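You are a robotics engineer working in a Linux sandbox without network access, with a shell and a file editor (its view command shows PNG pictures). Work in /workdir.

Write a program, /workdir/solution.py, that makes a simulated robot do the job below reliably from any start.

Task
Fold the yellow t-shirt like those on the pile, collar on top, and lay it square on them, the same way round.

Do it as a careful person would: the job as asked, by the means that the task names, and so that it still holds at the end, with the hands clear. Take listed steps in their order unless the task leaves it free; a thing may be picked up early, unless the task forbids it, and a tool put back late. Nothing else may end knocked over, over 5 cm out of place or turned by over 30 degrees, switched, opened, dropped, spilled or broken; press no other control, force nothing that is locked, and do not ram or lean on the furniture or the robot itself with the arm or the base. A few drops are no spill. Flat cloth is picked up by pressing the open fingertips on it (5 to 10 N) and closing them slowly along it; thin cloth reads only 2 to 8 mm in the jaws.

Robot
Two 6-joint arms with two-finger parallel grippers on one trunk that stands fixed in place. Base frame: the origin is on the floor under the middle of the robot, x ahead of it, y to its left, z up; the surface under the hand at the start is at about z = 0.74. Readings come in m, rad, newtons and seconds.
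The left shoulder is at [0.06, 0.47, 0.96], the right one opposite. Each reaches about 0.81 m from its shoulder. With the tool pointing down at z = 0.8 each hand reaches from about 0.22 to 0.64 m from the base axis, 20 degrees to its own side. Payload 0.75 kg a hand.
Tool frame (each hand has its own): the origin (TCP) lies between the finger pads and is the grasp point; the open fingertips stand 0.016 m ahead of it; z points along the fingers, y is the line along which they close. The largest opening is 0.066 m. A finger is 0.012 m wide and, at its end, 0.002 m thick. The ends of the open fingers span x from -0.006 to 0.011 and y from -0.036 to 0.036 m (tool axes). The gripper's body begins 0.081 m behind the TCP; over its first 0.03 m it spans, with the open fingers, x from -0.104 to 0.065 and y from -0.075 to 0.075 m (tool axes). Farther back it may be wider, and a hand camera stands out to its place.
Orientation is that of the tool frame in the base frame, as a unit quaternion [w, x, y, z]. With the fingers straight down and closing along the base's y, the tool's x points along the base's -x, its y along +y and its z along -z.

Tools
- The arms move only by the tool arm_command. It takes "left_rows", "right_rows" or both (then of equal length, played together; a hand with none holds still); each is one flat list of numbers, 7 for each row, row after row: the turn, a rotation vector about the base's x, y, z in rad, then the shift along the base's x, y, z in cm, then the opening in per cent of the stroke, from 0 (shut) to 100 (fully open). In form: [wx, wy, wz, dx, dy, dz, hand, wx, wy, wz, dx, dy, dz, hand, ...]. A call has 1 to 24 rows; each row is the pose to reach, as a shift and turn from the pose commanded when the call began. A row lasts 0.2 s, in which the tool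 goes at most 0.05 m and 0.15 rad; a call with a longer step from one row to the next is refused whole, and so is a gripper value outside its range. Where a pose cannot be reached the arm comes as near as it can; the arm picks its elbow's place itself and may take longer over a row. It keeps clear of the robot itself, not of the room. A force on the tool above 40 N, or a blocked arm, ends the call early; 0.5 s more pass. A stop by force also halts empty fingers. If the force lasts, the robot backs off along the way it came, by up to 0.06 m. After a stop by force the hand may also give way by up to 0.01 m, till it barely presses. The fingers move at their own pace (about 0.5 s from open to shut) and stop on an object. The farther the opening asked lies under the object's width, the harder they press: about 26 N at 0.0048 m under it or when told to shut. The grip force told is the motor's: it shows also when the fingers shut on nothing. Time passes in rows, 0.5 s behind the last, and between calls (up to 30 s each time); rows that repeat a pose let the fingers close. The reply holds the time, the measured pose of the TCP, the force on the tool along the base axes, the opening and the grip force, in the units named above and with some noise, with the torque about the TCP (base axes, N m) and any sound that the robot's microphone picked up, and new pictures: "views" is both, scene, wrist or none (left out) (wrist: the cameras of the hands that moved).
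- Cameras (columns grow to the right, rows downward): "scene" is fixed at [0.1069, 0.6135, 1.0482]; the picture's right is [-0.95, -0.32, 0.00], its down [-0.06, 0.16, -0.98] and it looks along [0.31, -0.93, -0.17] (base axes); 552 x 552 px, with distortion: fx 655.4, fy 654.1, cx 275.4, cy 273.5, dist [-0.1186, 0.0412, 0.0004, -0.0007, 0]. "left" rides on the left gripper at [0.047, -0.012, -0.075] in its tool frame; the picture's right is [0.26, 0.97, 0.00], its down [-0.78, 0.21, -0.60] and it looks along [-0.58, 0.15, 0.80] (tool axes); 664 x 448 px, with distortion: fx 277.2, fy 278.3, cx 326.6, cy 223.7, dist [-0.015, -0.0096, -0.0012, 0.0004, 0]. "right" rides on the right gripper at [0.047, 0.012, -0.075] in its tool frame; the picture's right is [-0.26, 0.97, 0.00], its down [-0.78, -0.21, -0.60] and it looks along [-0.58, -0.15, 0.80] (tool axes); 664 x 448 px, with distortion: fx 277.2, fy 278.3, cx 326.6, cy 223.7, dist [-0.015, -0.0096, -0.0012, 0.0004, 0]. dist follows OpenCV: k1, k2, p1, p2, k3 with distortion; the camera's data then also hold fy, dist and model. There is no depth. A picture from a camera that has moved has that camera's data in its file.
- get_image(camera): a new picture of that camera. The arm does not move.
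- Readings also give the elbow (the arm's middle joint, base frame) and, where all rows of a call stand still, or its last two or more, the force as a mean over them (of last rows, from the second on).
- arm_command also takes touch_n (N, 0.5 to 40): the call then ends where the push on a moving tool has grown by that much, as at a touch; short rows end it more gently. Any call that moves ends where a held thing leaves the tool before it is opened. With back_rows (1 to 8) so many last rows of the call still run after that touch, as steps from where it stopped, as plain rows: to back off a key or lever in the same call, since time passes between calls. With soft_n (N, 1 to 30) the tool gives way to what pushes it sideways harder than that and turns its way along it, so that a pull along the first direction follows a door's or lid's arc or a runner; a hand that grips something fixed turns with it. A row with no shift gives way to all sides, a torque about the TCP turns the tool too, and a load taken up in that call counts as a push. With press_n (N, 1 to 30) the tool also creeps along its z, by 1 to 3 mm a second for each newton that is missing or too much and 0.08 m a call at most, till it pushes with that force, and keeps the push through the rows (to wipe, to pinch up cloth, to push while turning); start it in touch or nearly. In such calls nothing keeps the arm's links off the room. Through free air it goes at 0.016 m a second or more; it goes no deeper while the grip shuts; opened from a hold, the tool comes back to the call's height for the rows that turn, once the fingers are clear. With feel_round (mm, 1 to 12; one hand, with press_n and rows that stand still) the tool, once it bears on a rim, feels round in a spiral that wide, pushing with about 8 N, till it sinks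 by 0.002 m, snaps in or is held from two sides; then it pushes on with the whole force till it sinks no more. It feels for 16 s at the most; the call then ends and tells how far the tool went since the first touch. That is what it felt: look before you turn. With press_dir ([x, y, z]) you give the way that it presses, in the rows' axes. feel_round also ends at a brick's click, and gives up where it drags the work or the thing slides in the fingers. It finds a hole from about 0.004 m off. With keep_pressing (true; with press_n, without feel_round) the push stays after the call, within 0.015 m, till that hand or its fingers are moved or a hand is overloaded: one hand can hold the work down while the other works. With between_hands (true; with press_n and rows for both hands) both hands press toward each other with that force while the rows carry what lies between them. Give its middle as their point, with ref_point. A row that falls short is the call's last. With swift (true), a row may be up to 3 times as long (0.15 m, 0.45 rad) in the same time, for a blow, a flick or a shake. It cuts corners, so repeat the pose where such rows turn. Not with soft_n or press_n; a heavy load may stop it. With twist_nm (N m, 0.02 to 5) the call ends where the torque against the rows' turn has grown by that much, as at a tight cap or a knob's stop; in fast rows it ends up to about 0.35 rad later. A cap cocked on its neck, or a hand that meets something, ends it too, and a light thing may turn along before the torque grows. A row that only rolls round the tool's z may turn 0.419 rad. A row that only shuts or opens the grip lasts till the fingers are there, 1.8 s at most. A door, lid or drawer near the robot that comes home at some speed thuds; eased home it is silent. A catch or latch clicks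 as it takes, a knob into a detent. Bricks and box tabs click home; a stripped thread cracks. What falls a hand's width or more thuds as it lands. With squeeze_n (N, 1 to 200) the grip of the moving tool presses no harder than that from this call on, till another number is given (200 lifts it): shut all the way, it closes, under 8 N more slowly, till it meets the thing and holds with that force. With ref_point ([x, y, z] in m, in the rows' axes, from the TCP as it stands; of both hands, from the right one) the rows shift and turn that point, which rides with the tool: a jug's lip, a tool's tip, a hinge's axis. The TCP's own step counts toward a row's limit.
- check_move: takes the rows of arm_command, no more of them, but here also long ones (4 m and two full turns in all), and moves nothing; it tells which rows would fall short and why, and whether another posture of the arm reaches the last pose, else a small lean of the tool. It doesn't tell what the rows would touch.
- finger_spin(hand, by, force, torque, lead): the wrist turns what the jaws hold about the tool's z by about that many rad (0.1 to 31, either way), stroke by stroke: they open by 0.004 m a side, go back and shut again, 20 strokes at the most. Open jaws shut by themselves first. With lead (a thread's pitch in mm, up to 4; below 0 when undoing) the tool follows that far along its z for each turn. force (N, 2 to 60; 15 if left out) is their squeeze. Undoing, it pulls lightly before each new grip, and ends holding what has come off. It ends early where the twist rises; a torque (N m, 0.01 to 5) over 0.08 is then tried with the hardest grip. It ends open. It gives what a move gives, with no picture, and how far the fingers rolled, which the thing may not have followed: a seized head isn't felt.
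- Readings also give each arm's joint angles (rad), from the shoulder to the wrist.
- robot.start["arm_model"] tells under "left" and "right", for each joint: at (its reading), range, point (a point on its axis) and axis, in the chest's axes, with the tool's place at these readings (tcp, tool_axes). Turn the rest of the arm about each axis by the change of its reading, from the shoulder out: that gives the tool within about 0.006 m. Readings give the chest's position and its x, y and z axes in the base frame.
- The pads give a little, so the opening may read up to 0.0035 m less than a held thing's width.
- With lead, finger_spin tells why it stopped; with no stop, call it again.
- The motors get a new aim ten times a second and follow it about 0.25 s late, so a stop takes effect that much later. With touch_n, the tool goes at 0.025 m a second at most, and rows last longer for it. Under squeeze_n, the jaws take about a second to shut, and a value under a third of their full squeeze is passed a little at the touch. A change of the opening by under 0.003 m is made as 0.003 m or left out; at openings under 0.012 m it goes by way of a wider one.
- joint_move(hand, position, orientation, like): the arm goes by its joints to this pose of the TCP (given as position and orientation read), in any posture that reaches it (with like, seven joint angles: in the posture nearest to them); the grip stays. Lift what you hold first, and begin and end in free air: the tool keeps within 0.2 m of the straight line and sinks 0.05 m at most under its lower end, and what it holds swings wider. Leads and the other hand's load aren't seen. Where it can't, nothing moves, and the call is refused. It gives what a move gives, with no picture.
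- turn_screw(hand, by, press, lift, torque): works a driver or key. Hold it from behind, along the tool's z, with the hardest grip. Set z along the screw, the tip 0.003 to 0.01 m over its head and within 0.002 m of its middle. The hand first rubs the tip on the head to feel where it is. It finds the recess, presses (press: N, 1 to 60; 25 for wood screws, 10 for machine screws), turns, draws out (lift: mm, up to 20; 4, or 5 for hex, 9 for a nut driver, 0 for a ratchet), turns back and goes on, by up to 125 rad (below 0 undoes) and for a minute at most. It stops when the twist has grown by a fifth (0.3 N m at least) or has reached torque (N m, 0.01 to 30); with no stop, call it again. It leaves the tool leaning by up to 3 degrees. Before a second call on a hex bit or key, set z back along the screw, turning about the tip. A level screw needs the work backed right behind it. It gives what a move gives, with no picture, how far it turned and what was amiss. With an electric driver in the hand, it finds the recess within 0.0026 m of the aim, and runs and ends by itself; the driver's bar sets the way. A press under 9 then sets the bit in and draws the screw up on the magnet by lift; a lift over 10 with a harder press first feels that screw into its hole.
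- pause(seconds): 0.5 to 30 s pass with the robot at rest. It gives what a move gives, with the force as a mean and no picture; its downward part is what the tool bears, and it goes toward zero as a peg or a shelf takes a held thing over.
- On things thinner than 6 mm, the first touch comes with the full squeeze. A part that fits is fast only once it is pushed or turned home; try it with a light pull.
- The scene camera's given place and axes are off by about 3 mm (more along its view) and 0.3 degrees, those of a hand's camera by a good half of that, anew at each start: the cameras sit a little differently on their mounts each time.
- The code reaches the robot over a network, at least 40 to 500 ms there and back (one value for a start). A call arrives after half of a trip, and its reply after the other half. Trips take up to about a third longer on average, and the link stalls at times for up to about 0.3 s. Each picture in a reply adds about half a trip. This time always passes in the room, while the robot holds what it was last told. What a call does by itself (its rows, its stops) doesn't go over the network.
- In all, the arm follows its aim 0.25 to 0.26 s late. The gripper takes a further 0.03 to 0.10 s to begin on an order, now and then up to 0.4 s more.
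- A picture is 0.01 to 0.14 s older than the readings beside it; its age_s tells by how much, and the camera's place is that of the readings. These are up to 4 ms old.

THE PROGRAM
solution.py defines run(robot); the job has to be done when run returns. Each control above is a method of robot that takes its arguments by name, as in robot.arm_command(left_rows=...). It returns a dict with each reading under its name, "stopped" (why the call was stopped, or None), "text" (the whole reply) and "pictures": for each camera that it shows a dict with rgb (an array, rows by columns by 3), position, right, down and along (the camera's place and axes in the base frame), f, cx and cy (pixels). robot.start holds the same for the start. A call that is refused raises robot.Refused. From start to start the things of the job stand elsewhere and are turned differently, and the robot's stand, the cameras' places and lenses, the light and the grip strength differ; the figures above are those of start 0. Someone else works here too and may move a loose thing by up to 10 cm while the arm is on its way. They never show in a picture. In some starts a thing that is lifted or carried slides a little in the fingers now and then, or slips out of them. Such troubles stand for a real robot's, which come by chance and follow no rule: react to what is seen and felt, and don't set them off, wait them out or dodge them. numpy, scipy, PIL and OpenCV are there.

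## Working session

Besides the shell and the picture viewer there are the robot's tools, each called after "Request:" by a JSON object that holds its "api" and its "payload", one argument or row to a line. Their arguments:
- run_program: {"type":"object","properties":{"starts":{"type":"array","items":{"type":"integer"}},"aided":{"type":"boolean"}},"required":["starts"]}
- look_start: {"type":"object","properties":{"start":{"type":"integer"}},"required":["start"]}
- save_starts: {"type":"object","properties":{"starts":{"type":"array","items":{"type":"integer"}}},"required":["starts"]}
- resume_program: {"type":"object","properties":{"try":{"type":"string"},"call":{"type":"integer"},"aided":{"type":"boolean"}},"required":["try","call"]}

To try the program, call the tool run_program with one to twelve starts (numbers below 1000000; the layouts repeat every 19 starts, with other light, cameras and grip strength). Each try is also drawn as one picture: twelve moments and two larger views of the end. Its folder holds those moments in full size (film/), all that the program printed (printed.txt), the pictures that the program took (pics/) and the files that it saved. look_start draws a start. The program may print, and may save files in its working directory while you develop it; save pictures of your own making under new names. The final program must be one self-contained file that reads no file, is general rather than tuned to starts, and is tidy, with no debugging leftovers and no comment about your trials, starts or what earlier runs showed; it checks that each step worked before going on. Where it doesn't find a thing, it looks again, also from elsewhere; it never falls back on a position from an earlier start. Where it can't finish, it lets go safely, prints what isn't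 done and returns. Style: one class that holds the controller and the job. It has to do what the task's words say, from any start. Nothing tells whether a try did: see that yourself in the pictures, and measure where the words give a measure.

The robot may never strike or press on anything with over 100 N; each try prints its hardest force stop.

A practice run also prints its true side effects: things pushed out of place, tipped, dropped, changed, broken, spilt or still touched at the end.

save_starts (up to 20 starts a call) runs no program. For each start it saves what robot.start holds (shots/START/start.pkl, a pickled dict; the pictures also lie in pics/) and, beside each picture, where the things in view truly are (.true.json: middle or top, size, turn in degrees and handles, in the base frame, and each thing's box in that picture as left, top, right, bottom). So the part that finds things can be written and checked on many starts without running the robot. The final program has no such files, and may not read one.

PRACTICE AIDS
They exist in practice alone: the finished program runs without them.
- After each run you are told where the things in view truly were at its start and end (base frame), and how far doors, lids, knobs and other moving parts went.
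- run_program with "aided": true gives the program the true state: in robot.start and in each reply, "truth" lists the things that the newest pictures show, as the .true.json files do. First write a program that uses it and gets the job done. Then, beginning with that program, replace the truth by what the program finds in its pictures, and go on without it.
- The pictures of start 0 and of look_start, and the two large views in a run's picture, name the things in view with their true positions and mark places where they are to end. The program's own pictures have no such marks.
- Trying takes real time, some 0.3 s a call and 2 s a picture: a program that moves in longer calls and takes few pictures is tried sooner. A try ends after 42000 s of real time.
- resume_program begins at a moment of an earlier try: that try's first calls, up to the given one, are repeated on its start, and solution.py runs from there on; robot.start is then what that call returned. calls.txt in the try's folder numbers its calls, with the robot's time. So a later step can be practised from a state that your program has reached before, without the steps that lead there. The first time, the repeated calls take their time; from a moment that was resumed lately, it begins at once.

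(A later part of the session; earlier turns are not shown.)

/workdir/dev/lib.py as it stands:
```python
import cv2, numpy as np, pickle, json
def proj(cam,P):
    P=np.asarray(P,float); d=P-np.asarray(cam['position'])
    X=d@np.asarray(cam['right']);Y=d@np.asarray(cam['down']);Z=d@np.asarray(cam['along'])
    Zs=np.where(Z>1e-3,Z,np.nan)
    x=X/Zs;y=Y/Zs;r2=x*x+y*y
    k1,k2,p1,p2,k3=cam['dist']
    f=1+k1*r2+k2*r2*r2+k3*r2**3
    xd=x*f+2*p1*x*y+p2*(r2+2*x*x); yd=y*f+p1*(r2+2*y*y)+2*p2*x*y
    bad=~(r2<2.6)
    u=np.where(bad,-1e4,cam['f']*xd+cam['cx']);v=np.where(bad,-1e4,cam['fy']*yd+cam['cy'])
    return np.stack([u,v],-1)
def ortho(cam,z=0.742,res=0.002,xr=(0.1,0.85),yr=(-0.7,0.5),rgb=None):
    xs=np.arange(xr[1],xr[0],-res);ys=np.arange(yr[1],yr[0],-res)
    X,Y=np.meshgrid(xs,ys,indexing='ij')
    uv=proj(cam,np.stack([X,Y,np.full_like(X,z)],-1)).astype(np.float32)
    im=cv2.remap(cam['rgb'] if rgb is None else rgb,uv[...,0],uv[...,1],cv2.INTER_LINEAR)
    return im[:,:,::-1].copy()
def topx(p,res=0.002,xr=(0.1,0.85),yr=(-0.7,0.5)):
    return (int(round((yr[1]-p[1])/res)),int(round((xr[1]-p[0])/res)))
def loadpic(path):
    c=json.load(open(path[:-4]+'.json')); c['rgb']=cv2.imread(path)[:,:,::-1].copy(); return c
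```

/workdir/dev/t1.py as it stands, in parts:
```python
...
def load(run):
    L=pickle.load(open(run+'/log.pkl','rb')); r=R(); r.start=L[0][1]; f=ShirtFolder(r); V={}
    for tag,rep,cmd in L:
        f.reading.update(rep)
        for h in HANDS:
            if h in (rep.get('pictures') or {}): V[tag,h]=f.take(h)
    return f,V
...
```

Request:
{"api": "run_program", "payload": {
  "starts": [0,1,4,5,6,7,9,12,13,14,15,16]
}}

```text
start 0: the program ran to its end; ended at 184 s after 81 calls; force stops 0; side effects: none; picture: runs/016_start0/film.png
truly, at the start (base frame, m): yellow t-shirt middle [0.428, -0.022, 0.742], its own corners (two of the hem, then the upper outer ends) [[0.197, -0.189, 0.742], [0.197, 0.144, 0.742], [0.543, 0.23, 0.743], [0.543, -0.274, 0.743]], the middle of its top edge [0.631, -0.022, 0.742], 100% lying open; folded yellow t-shirt middle [0.365, -0.436, 0.771], turned -89.0 degrees; folded yellow t-shirt middle [0.376, -0.443, 0.75], turned -91.0 degrees
truly, at the end (base frame, m): yellow t-shirt middle [0.353, -0.446, 0.791], its own corners (two of the hem, then the upper outer ends) [[0.425, -0.386, 0.79], [0.437, -0.495, 0.8], [0.361, -0.492, 0.794], [0.377, -0.394, 0.789]], the middle of its top edge [0.459, -0.438, 0.783], 28% lying open

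start 1: the program ran to its end; ended at 176 s after 81 calls; force stops 0; side effects: none; picture: runs/016_start1/film.png
truly, at the start (base frame, m): yellow t-shirt middle [0.428, -0.022, 0.742], its own corners (two of the hem, then the upper outer ends) [[0.197, -0.189, 0.742], [0.197, 0.144, 0.742], [0.543, 0.23, 0.743], [0.543, -0.274, 0.743]], the middle of its top edge [0.631, -0.022, 0.742], 100% lying open; folded yellow t-shirt middle [0.428, -0.442, 0.771], turned -65.0 degrees; folded yellow t-shirt middle [0.44, -0.446, 0.75], turned -68.0 degrees
truly, at the end (base frame, m): yellow t-shirt middle [0.431, -0.472, 0.795], its own corners (two of the hem, then the upper outer ends) [[0.495, -0.389, 0.792], [0.521, -0.452, 0.797], [0.455, -0.502, 0.792], [0.409, -0.458, 0.787]], the middle of its top edge [0.526, -0.423, 0.79], 28% lying open

start 4: the program ran to its end; ended at 174 s after 81 calls; force stops 0; side effects: none; picture: runs/016_start4/film.png
truly, at the start (base frame, m): yellow t-shirt middle [0.428, -0.022, 0.742], its own corners (two of the hem, then the upper outer ends) [[0.197, -0.189, 0.742], [0.197, 0.144, 0.742], [0.543, 0.23, 0.743], [0.543, -0.274, 0.743]], the middle of its top edge [0.631, -0.022, 0.742], 100% lying open; folded yellow t-shirt middle [0.354, -0.459, 0.771], turned -87.0 degrees; folded yellow t-shirt middle [0.366, -0.465, 0.75], turned -90.0 degrees
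truly, at the end (base frame, m): yellow t-shirt middle [0.343, -0.476, 0.795], its own corners (two of the hem, then the upper outer ends) [[0.432, -0.433, 0.791], [0.423, -0.528, 0.802], [0.332, -0.569, 0.798], [0.341, -0.435, 0.789]], the middle of its top edge [0.447, -0.47, 0.784], 26% lying open

start 5: the program ran to its end; ended at 197 s after 86 calls; force stops 0; side effects: none; picture: runs/016_start5/film.png
truly, at the start (base frame, m): yellow t-shirt middle [0.428, -0.022, 0.742], its own corners (two of the hem, then the upper outer ends) [[0.197, -0.189, 0.742], [0.197, 0.144, 0.742], [0.543, 0.23, 0.743], [0.543, -0.274, 0.743]], the middle of its top edge [0.631, -0.022, 0.742], 100% lying open; folded yellow t-shirt middle [0.359, -0.391, 0.771], turned -101.0 degrees; folded yellow t-shirt middle [0.367, -0.404, 0.75], turned -104.0 degrees
truly, at the end (base frame, m): yellow t-shirt middle [0.343, -0.403, 0.795], its own corners (two of the hem, then the upper outer ends) [[0.443, -0.356, 0.788], [0.419, -0.463, 0.797], [0.405, -0.376, 0.789], [0.391, -0.461, 0.809]], the middle of its top edge [0.456, -0.429, 0.783], 27% lying open

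start 6: the program ran to its end; ended at 174 s after 81 calls; force stops 0; side effects: none; picture: runs/016_start6/film.png
truly, at the start (base frame, m): yellow t-shirt middle [0.428, -0.022, 0.742], its own corners (two of the hem, then the upper outer ends) [[0.197, -0.189, 0.742], [0.197, 0.144, 0.742], [0.543, 0.23, 0.743], [0.543, -0.274, 0.743]], the middle of its top edge [0.631, -0.022, 0.742], 100% lying open; folded yellow t-shirt middle [0.411, -0.396, 0.771], turned -87.0 degrees; folded yellow t-shirt middle [0.423, -0.402, 0.75], turned -90.0 degrees
truly, at the end (base frame, m): yellow t-shirt middle [0.401, -0.417, 0.794], its own corners (two of the hem, then the upper outer ends) [[0.493, -0.356, 0.791], [0.491, -0.436, 0.796], [0.409, -0.472, 0.79], [0.424, -0.425, 0.787]], the middle of its top edge [0.509, -0.409, 0.789], 27% lying open

start 7: the program ran to its end; ended at 141 s after 81 calls; force stops 0; side effects: none; picture: runs/016_start7/film.png
truly, at the start (base frame, m): yellow t-shirt middle [0.428, -0.022, 0.742], its own corners (two of the hem, then the upper outer ends) [[0.197, -0.189, 0.742], [0.197, 0.144, 0.742], [0.543, 0.23, 0.743], [0.543, -0.274, 0.743]], the middle of its top edge [0.631, -0.022, 0.742], 100% lying open; folded yellow t-shirt middle [0.338, -0.36, 0.771], turned -90.0 degrees; folded yellow t-shirt middle [0.349, -0.369, 0.75], turned -93.0 degrees
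truly, at the end (base frame, m): yellow t-shirt middle [0.317, -0.378, 0.796], its own corners (two of the hem, then the upper outer ends) [[0.388, -0.326, 0.793], [0.402, -0.377, 0.795], [0.369, -0.414, 0.794], [0.3, -0.327, 0.791]], the middle of its top edge [0.427, -0.366, 0.785], 28% lying open

start 9: the program ran to its end; ended at 162 s after 86 calls; force stops 0; side effects: none; picture: runs/016_start9/film.png
truly, at the start (base frame, m): yellow t-shirt middle [0.428, -0.022, 0.742], its own corners (two of the hem, then the upper outer ends) [[0.197, -0.189, 0.742], [0.197, 0.144, 0.742], [0.543, 0.23, 0.743], [0.543, -0.274, 0.743]], the middle of its top edge [0.631, -0.022, 0.742], 100% lying open; folded yellow t-shirt middle [0.42, -0.429, 0.771], turned -78.0 degrees; folded yellow t-shirt middle [0.433, -0.428, 0.75], turned -81.0 degrees
truly, at the end (base frame, m): yellow t-shirt middle [0.411, -0.458, 0.796], its own corners (two of the hem, then the upper outer ends) [[0.492, -0.383, 0.789], [0.499, -0.484, 0.791], [0.438, -0.394, 0.791], [0.469, -0.501, 0.812]], the middle of its top edge [0.524, -0.432, 0.783], 26% lying open

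start 12: the program ran to its end; ended at 175 s after 81 calls; force stops 0; side effects: none; picture: runs/016_start12/film.png
truly, at the start (base frame, m): yellow t-shirt middle [0.428, -0.022, 0.742], its own corners (two of the hem, then the upper outer ends) [[0.197, -0.189, 0.742], [0.197, 0.144, 0.742], [0.543, 0.23, 0.743], [0.543, -0.274, 0.743]], the middle of its top edge [0.631, -0.022, 0.742], 100% lying open; folded yellow t-shirt middle [0.408, -0.432, 0.771], turned -93.0 degrees; folded yellow t-shirt middle [0.418, -0.443, 0.75], turned -95.0 degrees
truly, at the end (base frame, m): yellow t-shirt middle [0.385, -0.395, 0.784], its own corners (two of the hem, then the upper outer ends) [[0.432, -0.257, 0.76], [0.45, -0.322, 0.753], [0.399, -0.446, 0.787], [0.398, -0.356, 0.799]], the middle of its top edge [0.487, -0.43, 0.783], 33% lying open

start 13: the program ran to its end; ended at 166 s after 88 calls; force stops 0; side effects: none; picture: runs/016_start13/film.png
truly, at the start (base frame, m): yellow t-shirt middle [0.428, -0.022, 0.742], its own corners (two of the hem, then the upper outer ends) [[0.197, -0.189, 0.742], [0.197, 0.144, 0.742], [0.543, 0.23, 0.743], [0.543, -0.274, 0.743]], the middle of its top edge [0.631, -0.022, 0.742], 100% lying open; folded yellow t-shirt middle [0.34, -0.441, 0.771], turned -66.0 degrees; folded yellow t-shirt middle [0.352, -0.445, 0.75], turned -68.0 degrees
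truly, at the end (base frame, m): yellow t-shirt middle [0.326, -0.454, 0.792], its own corners (two of the hem, then the upper outer ends) [[0.41, -0.369, 0.789], [0.433, -0.46, 0.795], [0.36, -0.51, 0.79], [0.299, -0.436, 0.79]], the middle of its top edge [0.43, -0.426, 0.79], 28% lying open

start 14: the program ran to its end; ended at 173 s after 81 calls; force stops 0; side effects: none; picture: runs/016_start14/film.png
truly, at the start (base frame, m): yellow t-shirt middle [0.428, -0.022, 0.742], its own corners (two of the hem, then the upper outer ends) [[0.197, -0.189, 0.742], [0.197, 0.144, 0.742], [0.543, 0.23, 0.743], [0.543, -0.274, 0.743]], the middle of its top edge [0.631, -0.022, 0.742], 100% lying open; folded yellow t-shirt middle [0.382, -0.425, 0.771], turned -73.0 degrees; folded yellow t-shirt middle [0.395, -0.425, 0.75], turned -75.0 degrees
truly, at the end (base frame, m): yellow t-shirt middle [0.373, -0.438, 0.791], its own corners (two of the hem, then the upper outer ends) [[0.434, -0.357, 0.789], [0.477, -0.45, 0.798], [0.392, -0.516, 0.794], [0.389, -0.376, 0.792]], the middle of its top edge [0.474, -0.403, 0.79], 28% lying open

start 15: the program ran to its end; ended at 150 s after 81 calls; force stops 0; side effects: none; picture: runs/016_start15/film.png
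truly, at the start (base frame, m): yellow t-shirt middle [0.428, -0.022, 0.742], its own corners (two of the hem, then the upper outer ends) [[0.197, -0.189, 0.742], [0.197, 0.144, 0.742], [0.543, 0.23, 0.743], [0.543, -0.274, 0.743]], the middle of its top edge [0.631, -0.022, 0.742], 100% lying open; folded yellow t-shirt middle [0.374, -0.437, 0.771], turned -92.0 degrees; folded yellow t-shirt middle [0.384, -0.447, 0.75], turned -94.0 degrees
truly, at the end (base frame, m): yellow t-shirt middle [0.364, -0.458, 0.794], its own corners (two of the hem, then the upper outer ends) [[0.474, -0.423, 0.791], [0.458, -0.494, 0.793], [0.334, -0.517, 0.798], [0.338, -0.467, 0.786]], the middle of its top edge [0.465, -0.479, 0.788], 27% lying open

start 16: the program ran to its end; ended at 180 s after 86 calls; force stops 0; side effects: none; picture: runs/016_start16/film.png
truly, at the start (base frame, m): yellow t-shirt middle [0.428, -0.022, 0.742], its own corners (two of the hem, then the upper outer ends) [[0.197, -0.189, 0.742], [0.197, 0.144, 0.742], [0.543, 0.23, 0.743], [0.543, -0.274, 0.743]], the middle of its top edge [0.631, -0.022, 0.742], 100% lying open; folded yellow t-shirt middle [0.402, -0.404, 0.771], turned -93.0 degrees; folded yellow t-shirt middle [0.412, -0.415, 0.75], turned -95.0 degrees
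truly, at the end (base frame, m): yellow t-shirt middle [0.384, -0.426, 0.795], its own corners (two of the hem, then the upper outer ends) [[0.48, -0.324, 0.787], [0.474, -0.462, 0.788], [0.414, -0.367, 0.791], [0.421, -0.487, 0.809]], the middle of its top edge [0.495, -0.431, 0.785], 27% lying open
```

```bash
cd /workdir; export OMP_NUM_THREADS=1; python3 dev/cal_view.py '016_start0,016_start1,016_start4,016_start6,016_start7' 230 side2:left:.23,.73,-.125,.115 back:left:.17,.67,-.125,.115 packet:left:.28,.58,-.145,.125:.02 spun:right:.2,.56,-.34,-.02:.02 end:right:pile:.055; cp dev/s.png dev/s1.png;  python3 dev/cal_view.py '016_start12,016_start13,016_start14,016_start15' 230 side2:left:.23,.73,-.125,.115 back:left:.17,.67,-.125,.115 packet:left:.28,.58,-.145,.125:.02 spun:right:.2,.56,-.34,-.02:.02 end:right:pile:.055; cp dev/s.png dev/s2.png; for s in 0 1 4 6 7 12 13 14 15; do echo "--$s"; grep -v "^cal\|^slid\|^shoved\|^end\|^crease\|^down\|^side1\|^pinch[12] " runs/016_start$s/notes.txt; done | cut -c1-130
```

```text
--0
side2 t=82 [0.271,-0.023,2.306,0.423] widths [0.179,0.178,0.181,0.18,0.175,0.17,0.184]
back t=98 [0.217,-0.006,-2.145,0.422] widths [0.18,0.18,0.183,0.181,0.175,0.17,0.184]
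aside t=98 [40.0,32.0] [[0.381,0.075],[0.39,-0.069]]
pinch3 t=112 [0.0048,0.0048]
hung t=116 [0.089,-0.007] [0.004,0.004]
laid t=122 [0.004,0.004]
packet t=129 [0.281,-0.013,-2.059,0.217] widths [0.191,0.197,0.195,0.19]
spun t=151 [0.258,-0.183,5.483,0.217] widths [0.185,0.191,0.195,0.193]
pinch4 t=164 [0.007]
lay1 t=167 [0.0063]
lay2 t=170 [0.0063]
lay3 t=174 [0.0063]
--1
side2 t=80 [0.265,-0.016,1.512,0.429] widths [0.183,0.181,0.182,0.182,0.179,0.177,0.183]
back t=94 [0.208,-0.008,0.435,0.429] widths [0.184,0.183,0.185,0.183,0.178,0.177,0.182]
aside t=94 [36.0,37.0] [[0.394,0.071],[0.397,-0.067]]
pinch3 t=108 [0.0049,0.0044]
hung t=112 [0.097,0.003] [0.003,0.004]
laid t=117 [0.003,0.004]
packet t=124 [0.295,-0.007,0.923,0.214] widths [0.19,0.192,0.189,0.187]
spun t=144 [0.216,-0.248,23.914,0.215] widths [0.193,0.192,0.191,0.187]
pinch4 t=157 [0.0073]
lay1 t=160 [0.007]
lay2 t=163 [0.007]
lay3 t=166 [0.007]
--4
side2 t=80 [0.269,-0.026,4.488,0.426] widths [0.171,0.177,0.18,0.186,0.182,0.183,0.187]
back t=94 [0.209,-0.01,-0.161,0.426] widths [0.177,0.182,0.183,0.186,0.181,0.184,0.186]
aside t=94 [32.0,28.0] [[0.392,0.069],[0.393,-0.073]]
pinch3 t=109 [0.0041,0.0049]
hung t=112 [0.101,0.001] [0.004,0.004]
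laid t=118 [0.004,0.004]
packet t=124 [0.3,-0.016,3.345,0.213] widths [0.188,0.192,0.193,0.192]
spun t=145 [0.248,-0.192,-0.957,0.208] widths [0.189,0.192,0.188,0.181]
pinch4 t=156 [0.0087]
lay1 t=159 [0.0081]
lay2 t=162 [0.0081]
lay3 t=165 [0.0081]
--6
side2 t=80 [0.275,-0.024,3.974,0.427] widths [0.187,0.182,0.185,0.181,0.178,0.175,0.175]
back t=95 [0.193,-0.017,2.644,0.428] widths [0.191,0.191,0.186,0.18,0.177,0.175,0.173]
aside t=95 [35.0,43.0] [[0.396,0.067],[0.396,-0.066]]
pinch3 t=108 [0.0049,0.0038]
hung t=111 [0.097,-0.0] [0.004,0.003]
laid t=116 [0.004,0.003]
packet t=123 [0.284,-0.024,4.099,0.212] widths [0.201,0.204,0.201,0.195]
spun t=144 [0.29,-0.144,4.009,0.209] widths [0.192,0.201,0.203,0.201]
pinch4 t=157 [0.0067]
lay1 t=159 [0.0064]
lay2 t=162 [0.0064]
lay3 t=165 [0.0064]
--7
side2 t=67 [0.271,-0.021,1.849,0.428] widths [0.172,0.175,0.175,0.176,0.174,0.173,0.183]
back t=78 [0.203,-0.011,-0.068,0.43] widths [0.174,0.177,0.175,0.177,0.173,0.172,0.184]
aside t=78 [34.0,33.0] [[0.39,0.074],[0.397,-0.069]]
pinch3 t=89 [0.0038,0.0042]
hung t=92 [0.088,-0.003] [0.004,0.004]
laid t=96 [0.004,0.004]
packet t=102 [0.276,-0.008,-0.505,0.216] widths [0.189,0.189,0.185,0.182]
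spun t=120 [0.234,-0.102,-1.437,0.218] widths [0.17,0.182,0.189,0.186]
moved t=124 
pinch4 t=129 [0.0059]
lay1 t=131 [0.0059]
lay2 t=132 [0.0059]
lay3 t=134 [0.0059]
--12
side2 t=79 [0.273,-0.016,2.235,0.428] widths [0.184,0.177,0.185,0.183,0.18,0.182,0.184]
back t=94 [0.204,-0.013,1.095,0.429] widths [0.188,0.186,0.188,0.182,0.18,0.181,0.184]
aside t=94 [36.0,36.0] [[0.398,0.068],[0.396,-0.069]]
pinch3 t=107 [0.0039,0.0047]
hung t=110 [0.076,0.006] [0.003,0.003]
laid t=116 [0.003,0.003]
packet t=123 [0.278,-0.003,1.848,0.207] widths [0.201,0.207,0.207,0.2]
spun t=144 [0.317,-0.174,0.808,0.213] widths [0.194,0.205,0.21,0.21]
pinch4 t=157 [0.0055]
lay1 t=160 [0.0055]
lay2 t=162 [0.0055]
lay3 t=166 [0.0055]
--13
side2 t=73 [0.273,-0.018,2.172,0.428] widths [0.18,0.186,0.186,0.185,0.184,0.185,0.187]
back t=86 [0.205,-0.011,0.687,0.429] widths [0.182,0.187,0.188,0.186,0.183,0.184,0.186]
aside t=86 [38.0,36.0] [[0.398,0.064],[0.397,-0.065]]
pinch3 t=98 [0.0025,0.0045]
hung t=101 [0.101,-0.007] [0.002,0.002]
laid t=106 [0.002,0.002]
packet t=113 [0.304,-0.014,1.252,0.209] widths [0.194,0.196,0.195,0.195]
spun t=138 [0.169,-0.29,41.056,0.214] widths [0.103,0.181,0.197,0.191]
pinch4 t=150 [0.0079]
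lay1 t=152 [0.0047]
lay2 t=155 [0.0047]
lay3 t=157 [0.0049]
--14
side2 t=77 [0.27,-0.016,2.261,0.425] widths [0.188,0.183,0.18,0.183,0.178,0.178,0.185]
back t=91 [0.214,-0.006,0.48,0.422] widths [0.189,0.186,0.178,0.179,0.178,0.177,0.186]
aside t=91 [35.0,29.0] [[0.386,0.069],[0.369,-0.075]]
pinch3 t=105 [0.006,0.0064]
hung t=108 [0.081,-0.001] [0.003,0.003]
laid t=114 [0.003,0.003]
packet t=121 [0.284,-0.007,3.595,0.212] widths [0.192,0.194,0.192,0.19]
spun t=142 [0.214,-0.209,20.959,0.212] widths [0.187,0.189,0.188,0.186]
pinch4 t=155 [0.008]
lay1 t=158 [0.0076]
lay2 t=160 [0.0076]
lay3 t=163 [0.008]
--15
side2 t=70 [0.27,-0.011,0.388,0.428] widths [0.187,0.187,0.185,0.184,0.182,0.181,0.186]
back t=82 [0.221,-0.007,0.072,0.417] widths [0.19,0.189,0.187,0.184,0.18,0.182,0.185]
aside t=82 [39.0,37.0] [[0.389,0.072],[0.388,-0.071]]
pinch3 t=94 [0.0053,0.0021]
hung t=96 [0.089,0.002] [0.003,0.002]
laid t=101 [0.003,0.002]
packet t=107 [0.31,-0.009,4.53,0.207] widths [0.189,0.195,0.193,0.187]
spun t=126 [0.312,-0.174,3.355,0.208] widths [0.193,0.199,0.201,0.2]
pinch4 t=136 [0.0061]
lay1 t=139 [0.0061]
lay2 t=140 [0.0061]
lay3 t=143 [0.0061]
```

View /workdir/dev/s1.png

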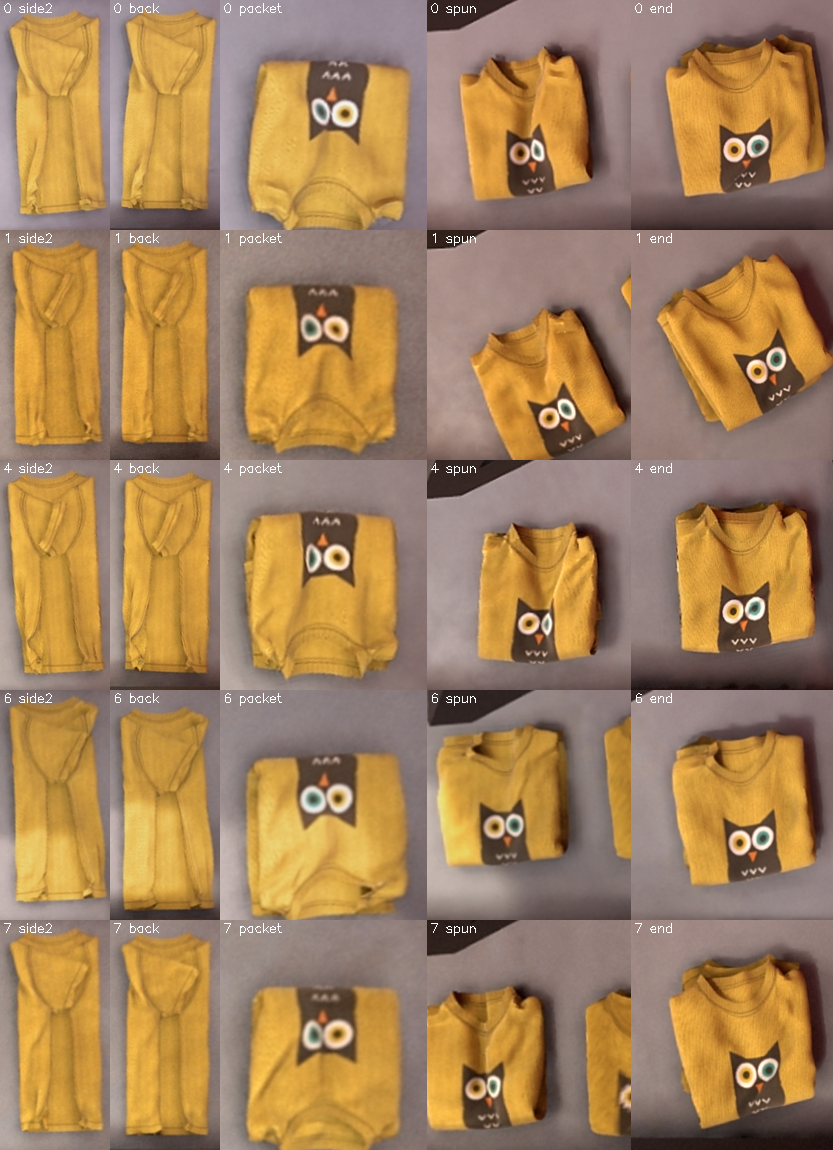

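View /workdir/dev/s2.png

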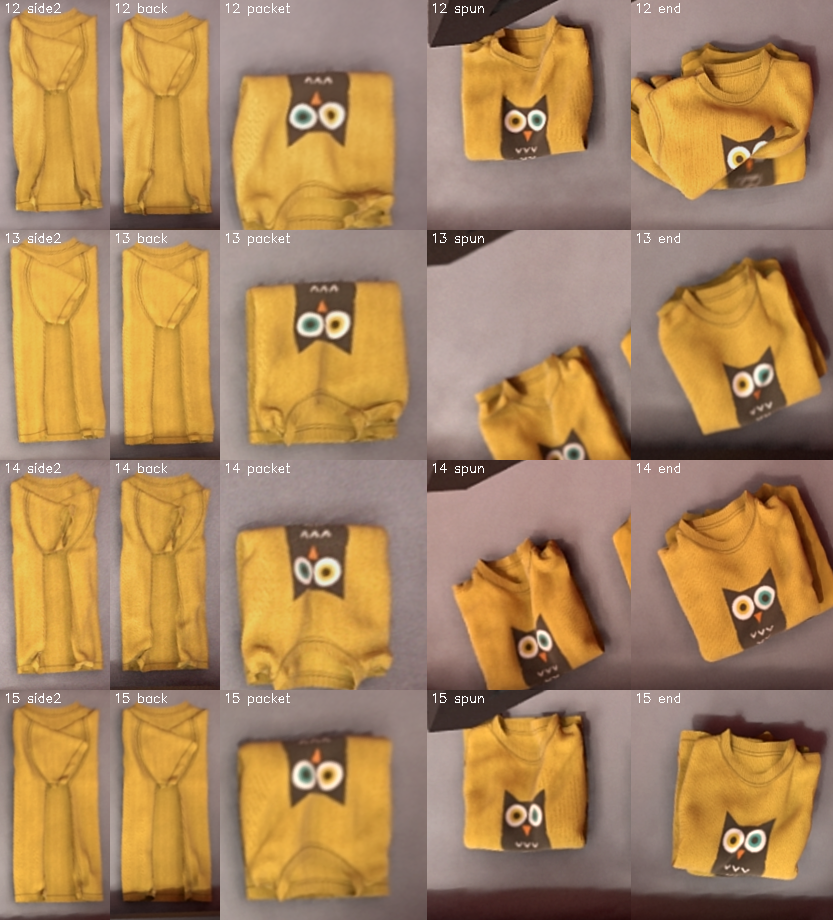

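```bash
cd /workdir; export OMP_NUM_THREADS=1; python3 dev/cal_view.py '016_*' 290 end:right:pile:.055 /4; for s in 0 1 4 5 6 7 9 12 13 14 15 16; do echo -n "$s: "; grep "^cal" runs/016_start$s/notes.txt | tr '\n' ' '; grep -o "real=[0-9]*" runs/016_start$s/trace.txt | tail -1; done
```

```text
0: cal t=11 [0.971,1.0,0.741,0.196,-0.023,-0.119] pile [0.364,-0.436,1.522,0.219,0.18,0.035] real=3711
1: cal t=11 [0.865,1.0,0.743,0.193,-0.023,-0.096] pile [0.427,-0.445,25.49,0.221,0.181,0.035] real=3716
4: cal t=11 [0.87,1.0,0.741,0.198,-0.018,-0.243] pile [0.355,-0.458,2.803,0.22,0.18,0.035] real=3683
5: cal t=11 [0.862,1.0,0.741,0.199,-0.021,-0.044] pile [0.362,-0.392,-11.307,0.221,0.181,0.032] real=4097
6: cal t=11 [0.827,1.0,0.741,0.194,-0.022,-0.066] pile [0.409,-0.397,3.059,0.218,0.18,0.038] real=3639
7: cal t=10 [0.937,1.0,0.741,0.193,-0.024,-0.17] pile [0.334,-0.363,-0.3,0.221,0.181,0.035] real=3061
9: cal t=10 [0.96,1.0,0.742,0.198,-0.022,0.086] pile [0.423,-0.43,12.483,0.219,0.18,0.035] real=3791
12: cal t=11 [0.867,1.0,0.741,0.195,-0.022,-0.232] pile [0.404,-0.434,-2.3,0.22,0.18,0.035] real=3702
13: cal t=10 [0.929,1.0,0.741,0.196,-0.023,-0.0] pile [0.341,-0.445,24.549,0.224,0.183,0.032] real=3846
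14: cal t=11 [0.761,1.0,0.74,0.199,-0.023,0.099] pile [0.386,-0.426,18.002,0.222,0.182,0.032] real=3590
15: cal t=10 [0.908,0.887,0.739,0.21,-0.028,1.584] pile [0.388,-0.444,-1.058,0.223,0.183,0.035] real=3304
16: cal t=11 [0.943,1.0,0.742,0.197,-0.023,-0.492] pile [0.399,-0.409,-2.472,0.217,0.178,0.035] real=3872
```

View /workdir/dev/s.png

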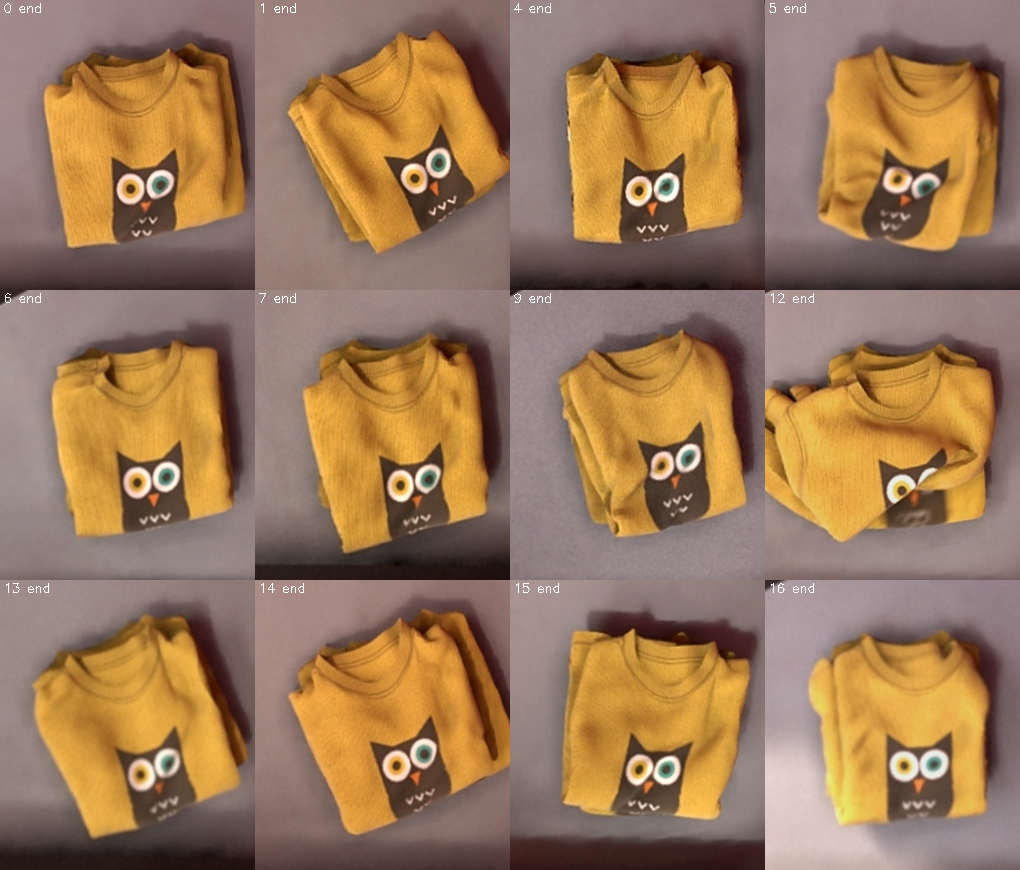

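View /workdir/runs/016_start4/film.png

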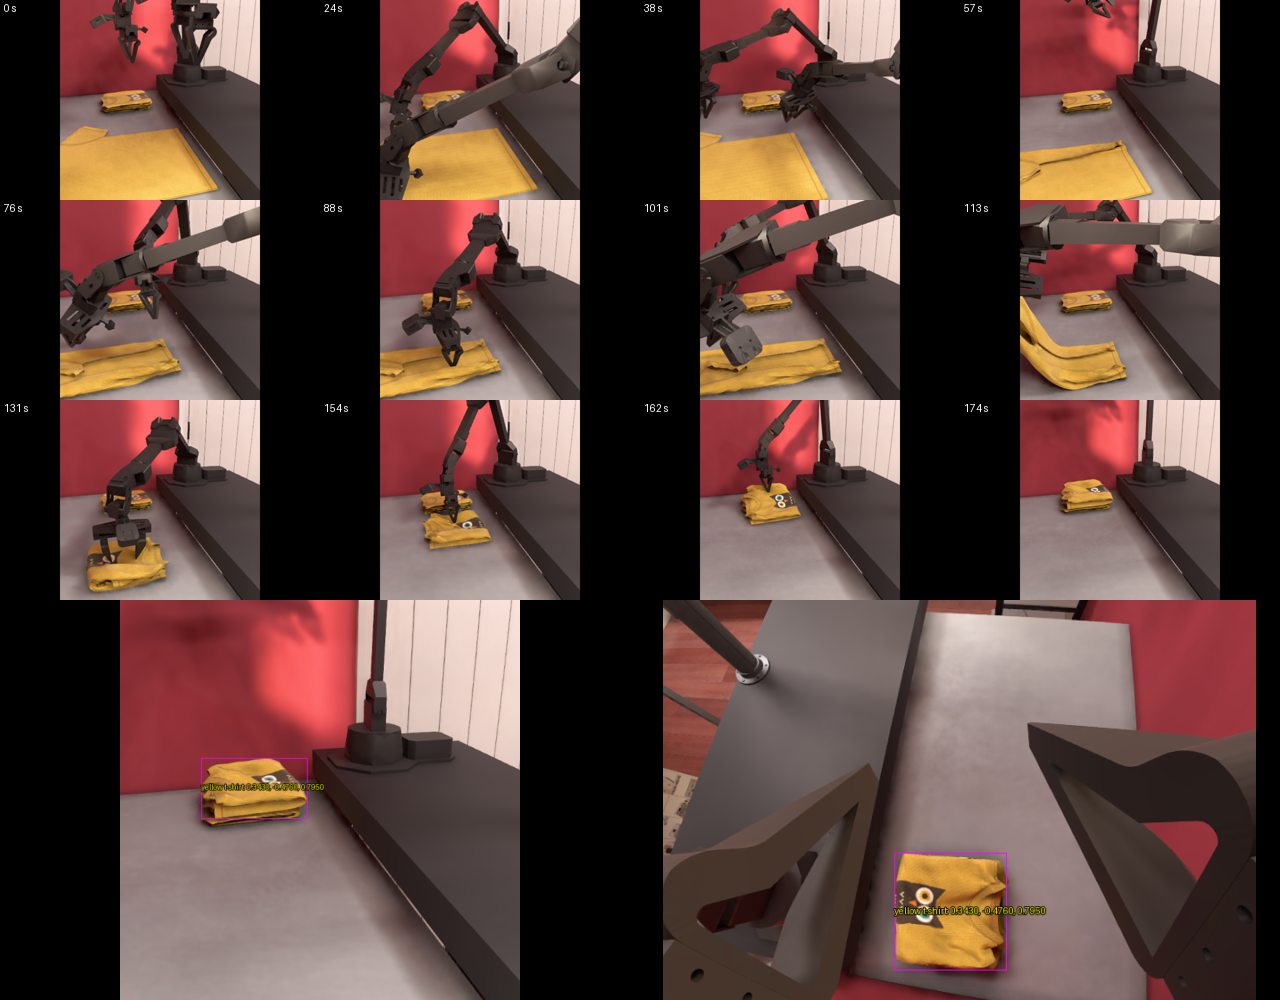

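```bash
cd /workdir; export OMP_NUM_THREADS=1; for s in 12 4 15; do echo "-- $s"; grep -B8 -A4 "== pinch4" runs/016_start$s/trace.txt | cut -c1-150; done; python3 - <<'E'
import pickle,cv2,numpy as np
rows=[]
for s in (12,4,15,7):
    L=pickle.load(open(f'/workdir/runs/016_start{s}/log.pkl','rb')); row=[]
    for tag in('pinch4','lay1'):
        e=[x for x in L if x[0]==tag][0][1]['pictures']
        row.append(cv2.resize(e['right']['rgb'][::-1,::-1,::-1].copy(),(385,260)))
    e=[x for x in L if x[0]=='lay1'][0][1]['pictures']; row.append(cv2.resize(e['left']['rgb'][::-1,::-1,::-1].copy(),(385,260)))
    rows.append(np.hstack(row))
cv2.imwrite('/workdir/dev/s.png',np.vstack(rows))
E
```

```text
-- 12
t=151.1 real=2991 rows=4 {'views': 'wrist'} stop=None
   r tip=[ 0.422 -0.274  0.067] aim-p=[-1.  7. -2.] dR=[ 0. -1.  1.] F=[0.8, 0.0, 2.6] w=0.0629
t=152.6 real=3003 rows=2 {} stop=None
   r tip=[ 0.422 -0.268  0.02 ] aim-p=[-1.  1. -2.] dR=[-0. -0. -0.] F=[1.2, 0.0, 3.0] w=0.0629
t=154.7 real=3080 rows=6 {'press_n': 7, 'press_dir': [0, 0, -1]} stop=None
   r tip=[ 0.421 -0.267  0.005] aim-p=[-1.  1. -5.] dR=[-1. -0.  0.] F=[-3.1, -2.8, 14.6] w=0.0632
t=157.2 real=3200 rows=8 {'press_n': 7, 'press_dir': [0, 0, -1]} stop=None
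   r tip=[ 0.424 -0.243  0.004] aim-p=[-4.  7. -5.] dR=[-0.  0.  1.] F=[-4.2, -5.0, 7.1] w=0.0055
== pinch4 t=157 [0.0055]
t=159.8 real=3321 rows=6 {'views': 'wrist'} stop=None
   r tip=[ 0.403 -0.324  0.07 ] aim-p=[ 1. -0.  5.] dR=[ 0. -1. -0.] F=[7.6, 2.1, -2.6] w=0.0055
   l tip=[0.378 0.183 0.468] aim-p=[-4.  5.  3.] dR=[-0. -1.  0.] F=[-3.9, 0.7, -1.2] w=0.066
== lay1 t=160 [0.0055]
-- 4
t=150.4 real=2813 rows=4 {'views': 'wrist'} stop=None
   r tip=[ 0.349 -0.276  0.072] aim-p=[-3. -1. -7.] dR=[-1. -1.  1.] F=[1.3, 0.8, 3.3] w=0.0626
t=151.9 real=2827 rows=2 {} stop=None
   r tip=[ 0.347 -0.278  0.018] aim-p=[-0.  1. -0.] dR=[ 0. -0. -0.] F=[1.9, 0.0, 2.8] w=0.0626
t=154.0 real=2919 rows=6 {'press_n': 7, 'press_dir': [0, 0, -1]} stop=None
   r tip=[ 0.348 -0.278  0.005] aim-p=[-1.  0. -5.] dR=[-0.  0.  0.] F=[-2.3, -3.1, 17.8] w=0.0629
t=156.5 real=3063 rows=8 {'press_n': 7, 'press_dir': [0, 0, -1]} stop=None
   r tip=[ 0.35  -0.252  0.008] aim-p=[-2.  5. -5.] dR=[-0.  0.  0.] F=[-3.8, -6.0, 10.9] w=0.0087
== pinch4 t=156 [0.0087]
t=159.1 real=3195 rows=6 {'views': 'wrist'} stop=None
   r tip=[ 0.343 -0.347  0.073] aim-p=[ 2. -1.  2.] dR=[-0. -1. -0.] F=[6.4, 2.7, -2.3] w=0.0081
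   l tip=[0.38  0.182 0.471] aim-p=[-7.  6.  0.] dR=[ 1. -1.  0.] F=[0.7, -0.4, 1.5] w=0.0655
== lay1 t=159 [0.0081]
-- 15
t=131.0 real=2570 rows=4 {'views': 'wrist'} stop=None
   r tip=[ 0.417 -0.264  0.065] aim-p=[0. 6. 1.] dR=[ 0. -1.  0.] F=[1.0, 1.1, 2.7] w=0.0626
t=132.3 real=2585 rows=2 {} stop=None
   r tip=[ 0.419 -0.26   0.019] aim-p=[-2.  1. -1.] dR=[-0.  0.  1.] F=[1.8, 0.5, 3.0] w=0.0626
t=134.1 real=2667 rows=6 {'press_n': 7, 'press_dir': [0, 0, -1]} stop=None
   r tip=[ 0.419 -0.259  0.007] aim-p=[-2.  1. -5.] dR=[-0.  0.  1.] F=[-2.4, -2.9, 18.1] w=0.063
t=136.4 real=2788 rows=8 {'press_n': 7, 'press_dir': [0, 0, -1]} stop=None
   r tip=[ 0.42  -0.234  0.008] aim-p=[-4.  6. -5.] dR=[-0.  0.  1.] F=[-5.2, -6.1, 9.8] w=0.0061
== pinch4 t=136 [0.0061]
t=138.6 real=2912 rows=7 {'views': 'wrist'} stop=None
   r tip=[ 0.384 -0.332  0.071] aim-p=[ 2. -2.  4.] dR=[ 0. -1.  0.] F=[6.9, 3.1, -2.5] w=0.0061
   l tip=[0.377 0.184 0.469] aim-p=[-3.  4.  3.] dR=[-0. -1.  1.] F=[-4.3, 1.1, -1.1] w=0.0657
== lay1 t=139 [0.0061]
```

View /workdir/dev/s.png

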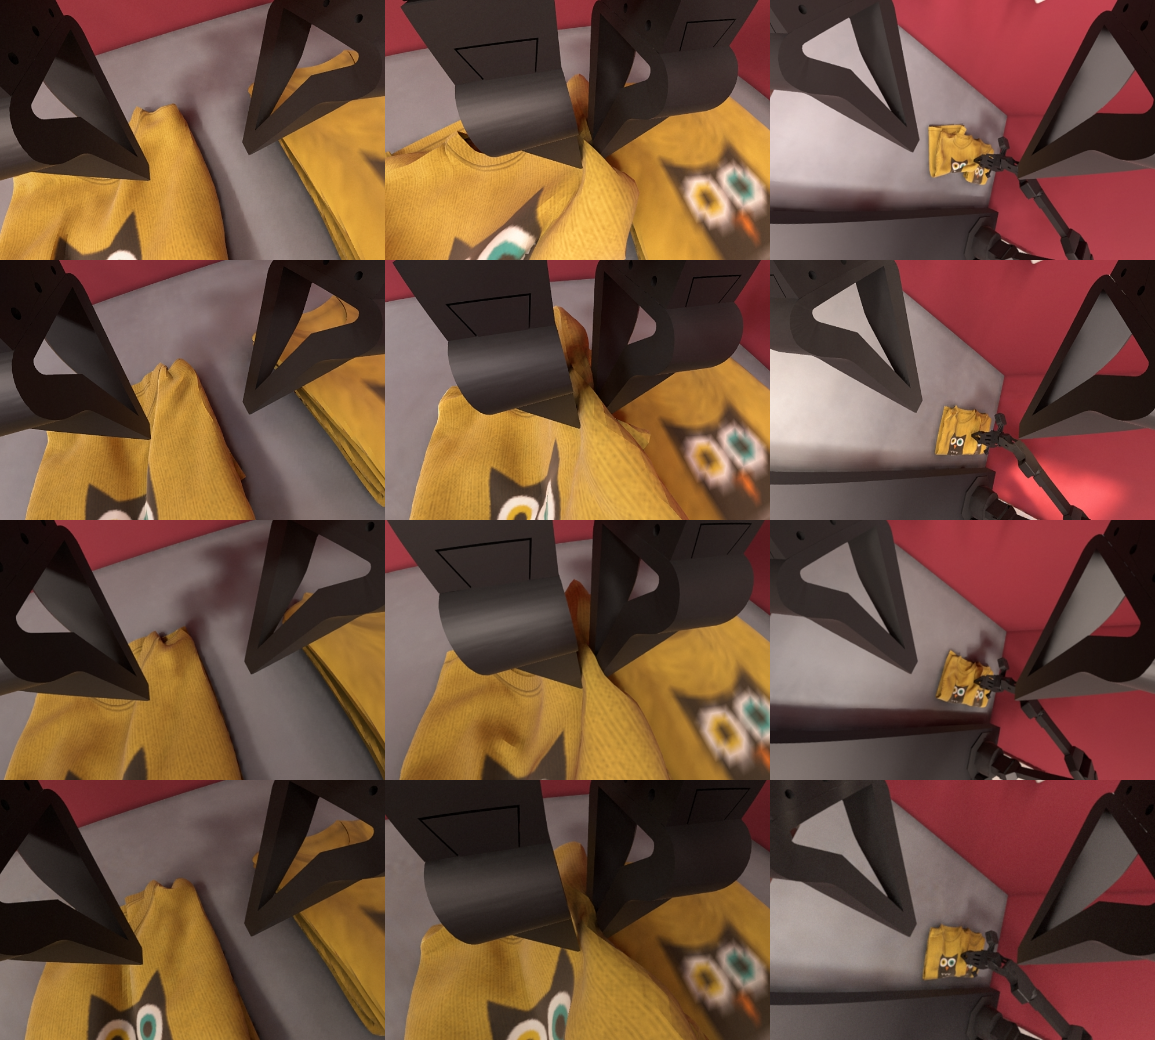

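```bash
cd /workdir; export OMP_NUM_THREADS=1; python3 dev/cal_view.py '016_start1,016_start6,016_start7,016_start12,016_start14' 215 hung:scene:p60,150,500,520 laid:scene:p60,150,500,520 packet:scene:p120,290,460,500 end:scene:p170,170,400,340; grep -A7 "== hung" runs/016_start{1,7,12}/trace.txt | cut -c1-170;  grep -B3 "== hung" runs/016_start{1,7,12}/trace.txt | cut -c1-170
```

```text
runs/016_start1/trace.txt:== hung t=112 [0.097,0.003] [0.003,0.004]
runs/016_start1/trace.txt-t=115.9 real=2086 rows=13 {} stop=None
runs/016_start1/trace.txt-   l tip=[0.331 0.066 0.035] aim-p=[-1.  3. -0.] dR=[ 1. -1.  0.] F=[1.8, 0.0, 2.8] w=0.0029
runs/016_start1/trace.txt-   r tip=[ 0.334 -0.079  0.029] aim-p=[-3.  2.  6.] dR=[-0. -1. -0.] F=[-1.2, -0.8, 2.8] w=0.0034
runs/016_start1/trace.txt-t=117.0 real=2135 rows=1 {} stop=None
runs/016_start1/trace.txt-   l tip=[0.331 0.069 0.032] aim-p=[-1. -0.  3.] dR=[ 0. -0.  0.] F=[2.3, -2.8, -0.1] w=0.0029
runs/016_start1/trace.txt-   r tip=[ 0.328 -0.077  0.026] aim-p=[3. 0. 9.] dR=[ 0. -1.  0.] F=[5.7, 4.9, -3.7] w=0.0036
runs/016_start1/trace.txt-== laid t=117 [0.003,0.004]
--
runs/016_start7/trace.txt:== hung t=92 [0.088,-0.003] [0.004,0.004]
runs/016_start7/trace.txt-t=95.4 real=1770 rows=14 {} stop=None
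runs/016_start7/trace.txt-   l tip=[0.321 0.06  0.033] aim-p=[-4.  2.  2.] dR=[ 1. -0. -0.] F=[0.3, 0.8, 2.1] w=0.0035
runs/016_start7/trace.txt-   r tip=[ 0.319 -0.087  0.034] aim-p=[-2. -2.  1.] dR=[-1. -0. -0.] F=[2.3, 0.3, 3.1] w=0.0035
runs/016_start7/trace.txt-t=96.2 real=1805 rows=1 {} stop=None
runs/016_start7/trace.txt-   l tip=[0.316 0.063 0.03 ] aim-p=[ 1. -1.  5.] dR=[-0. -1.  0.] F=[2.9, -2.7, -1.1] w=0.0035
runs/016_start7/trace.txt-   r tip=[ 0.316 -0.089  0.031] aim-p=[ 1. -0.  4.] dR=[ 0. -0. -0.] F=[1.8, 2.1, -0.2] w=0.0035
runs/016_start7/trace.txt-== laid t=96 [0.004,0.004]
--
runs/016_start12/trace.txt:== hung t=110 [0.076,0.006] [0.003,0.003]
runs/016_start12/trace.txt-t=115.2 real=2166 rows=14 {} stop=None
runs/016_start12/trace.txt-   l tip=[0.304 0.07  0.031] aim-p=[ 1. -2.  4.] dR=[ 1. -1.  0.] F=[-1.6, 2.1, 2.5] w=0.0034
runs/016_start12/trace.txt-   r tip=[ 0.311 -0.078  0.03 ] aim-p=[-3.  1.  5.] dR=[-1. -1. -0.] F=[-3.2, -2.5, 3.1] w=0.0023
runs/016_start12/trace.txt-t=116.5 real=2221 rows=1 {} stop=None
runs/016_start12/trace.txt-   l tip=[0.304 0.07  0.03 ] aim-p=[ 1. -2.  5.] dR=[-0. -1.  0.] F=[-2.1, 3.4, 0.2] w=0.0034
runs/016_start12/trace.txt-   r tip=[ 0.307 -0.079  0.027] aim-p=[1. 1. 8.] dR=[ 1. -1. -0.] F=[4.6, 3.4, -3.9] w=0.0026
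runs/016_start12/trace.txt-== laid t=116 [0.003,0.003]
runs/016_start1/trace.txt-t=111.5 real=1920 rows=9 {'views': 'wrist'} stop=None
runs/016_start1/trace.txt-   l tip=[0.579 0.062 0.21 ] aim-p=[-2.  6. 30.] dR=[-0. -2.  0.] F=[-0.3, -0.8, -5.5] w=0.0029
runs/016_start1/trace.txt-   r tip=[ 0.582 -0.076  0.208] aim-p=[-3. -2. 32.] dR=[ 1. -2. -0.] F=[8.3, 4.4, -2.1] w=0.0036
runs/016_start1/trace.txt:== hung t=112 [0.097,0.003] [0.003,0.004]
--
runs/016_start7/trace.txt-t=91.6 real=1623 rows=9 {'views': 'wrist'} stop=None
runs/016_start7/trace.txt-   l tip=[0.572 0.062 0.207] aim-p=[-1.  3. 33.] dR=[-1. -2.  0.] F=[3.2, -2.2, -4.1] w=0.0035
runs/016_start7/trace.txt-   r tip=[ 0.572 -0.083  0.207] aim-p=[-1. -4. 33.] dR=[ 1. -2. -0.] F=[2.5, 1.9, -3.2] w=0.0035
runs/016_start7/trace.txt:== hung t=92 [0.088,-0.003] [0.004,0.004]
--
runs/016_start12/trace.txt-t=110.4 real=1982 rows=9 {'views': 'wrist'} stop=None
runs/016_start12/trace.txt-   l tip=[0.578 0.064 0.185] aim-p=[ 1.  4. 30.] dR=[-1. -2.  0.] F=[5.8, -4.6, -2.7] w=0.0034
runs/016_start12/trace.txt-   r tip=[ 0.585 -0.074  0.186] aim-p=[-3. -4. 29.] dR=[ 0. -2. -0.] F=[0.9, 0.9, -2.7] w=0.0026
runs/016_start12/trace.txt:== hung t=110 [0.076,0.006] [0.003,0.003]
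```

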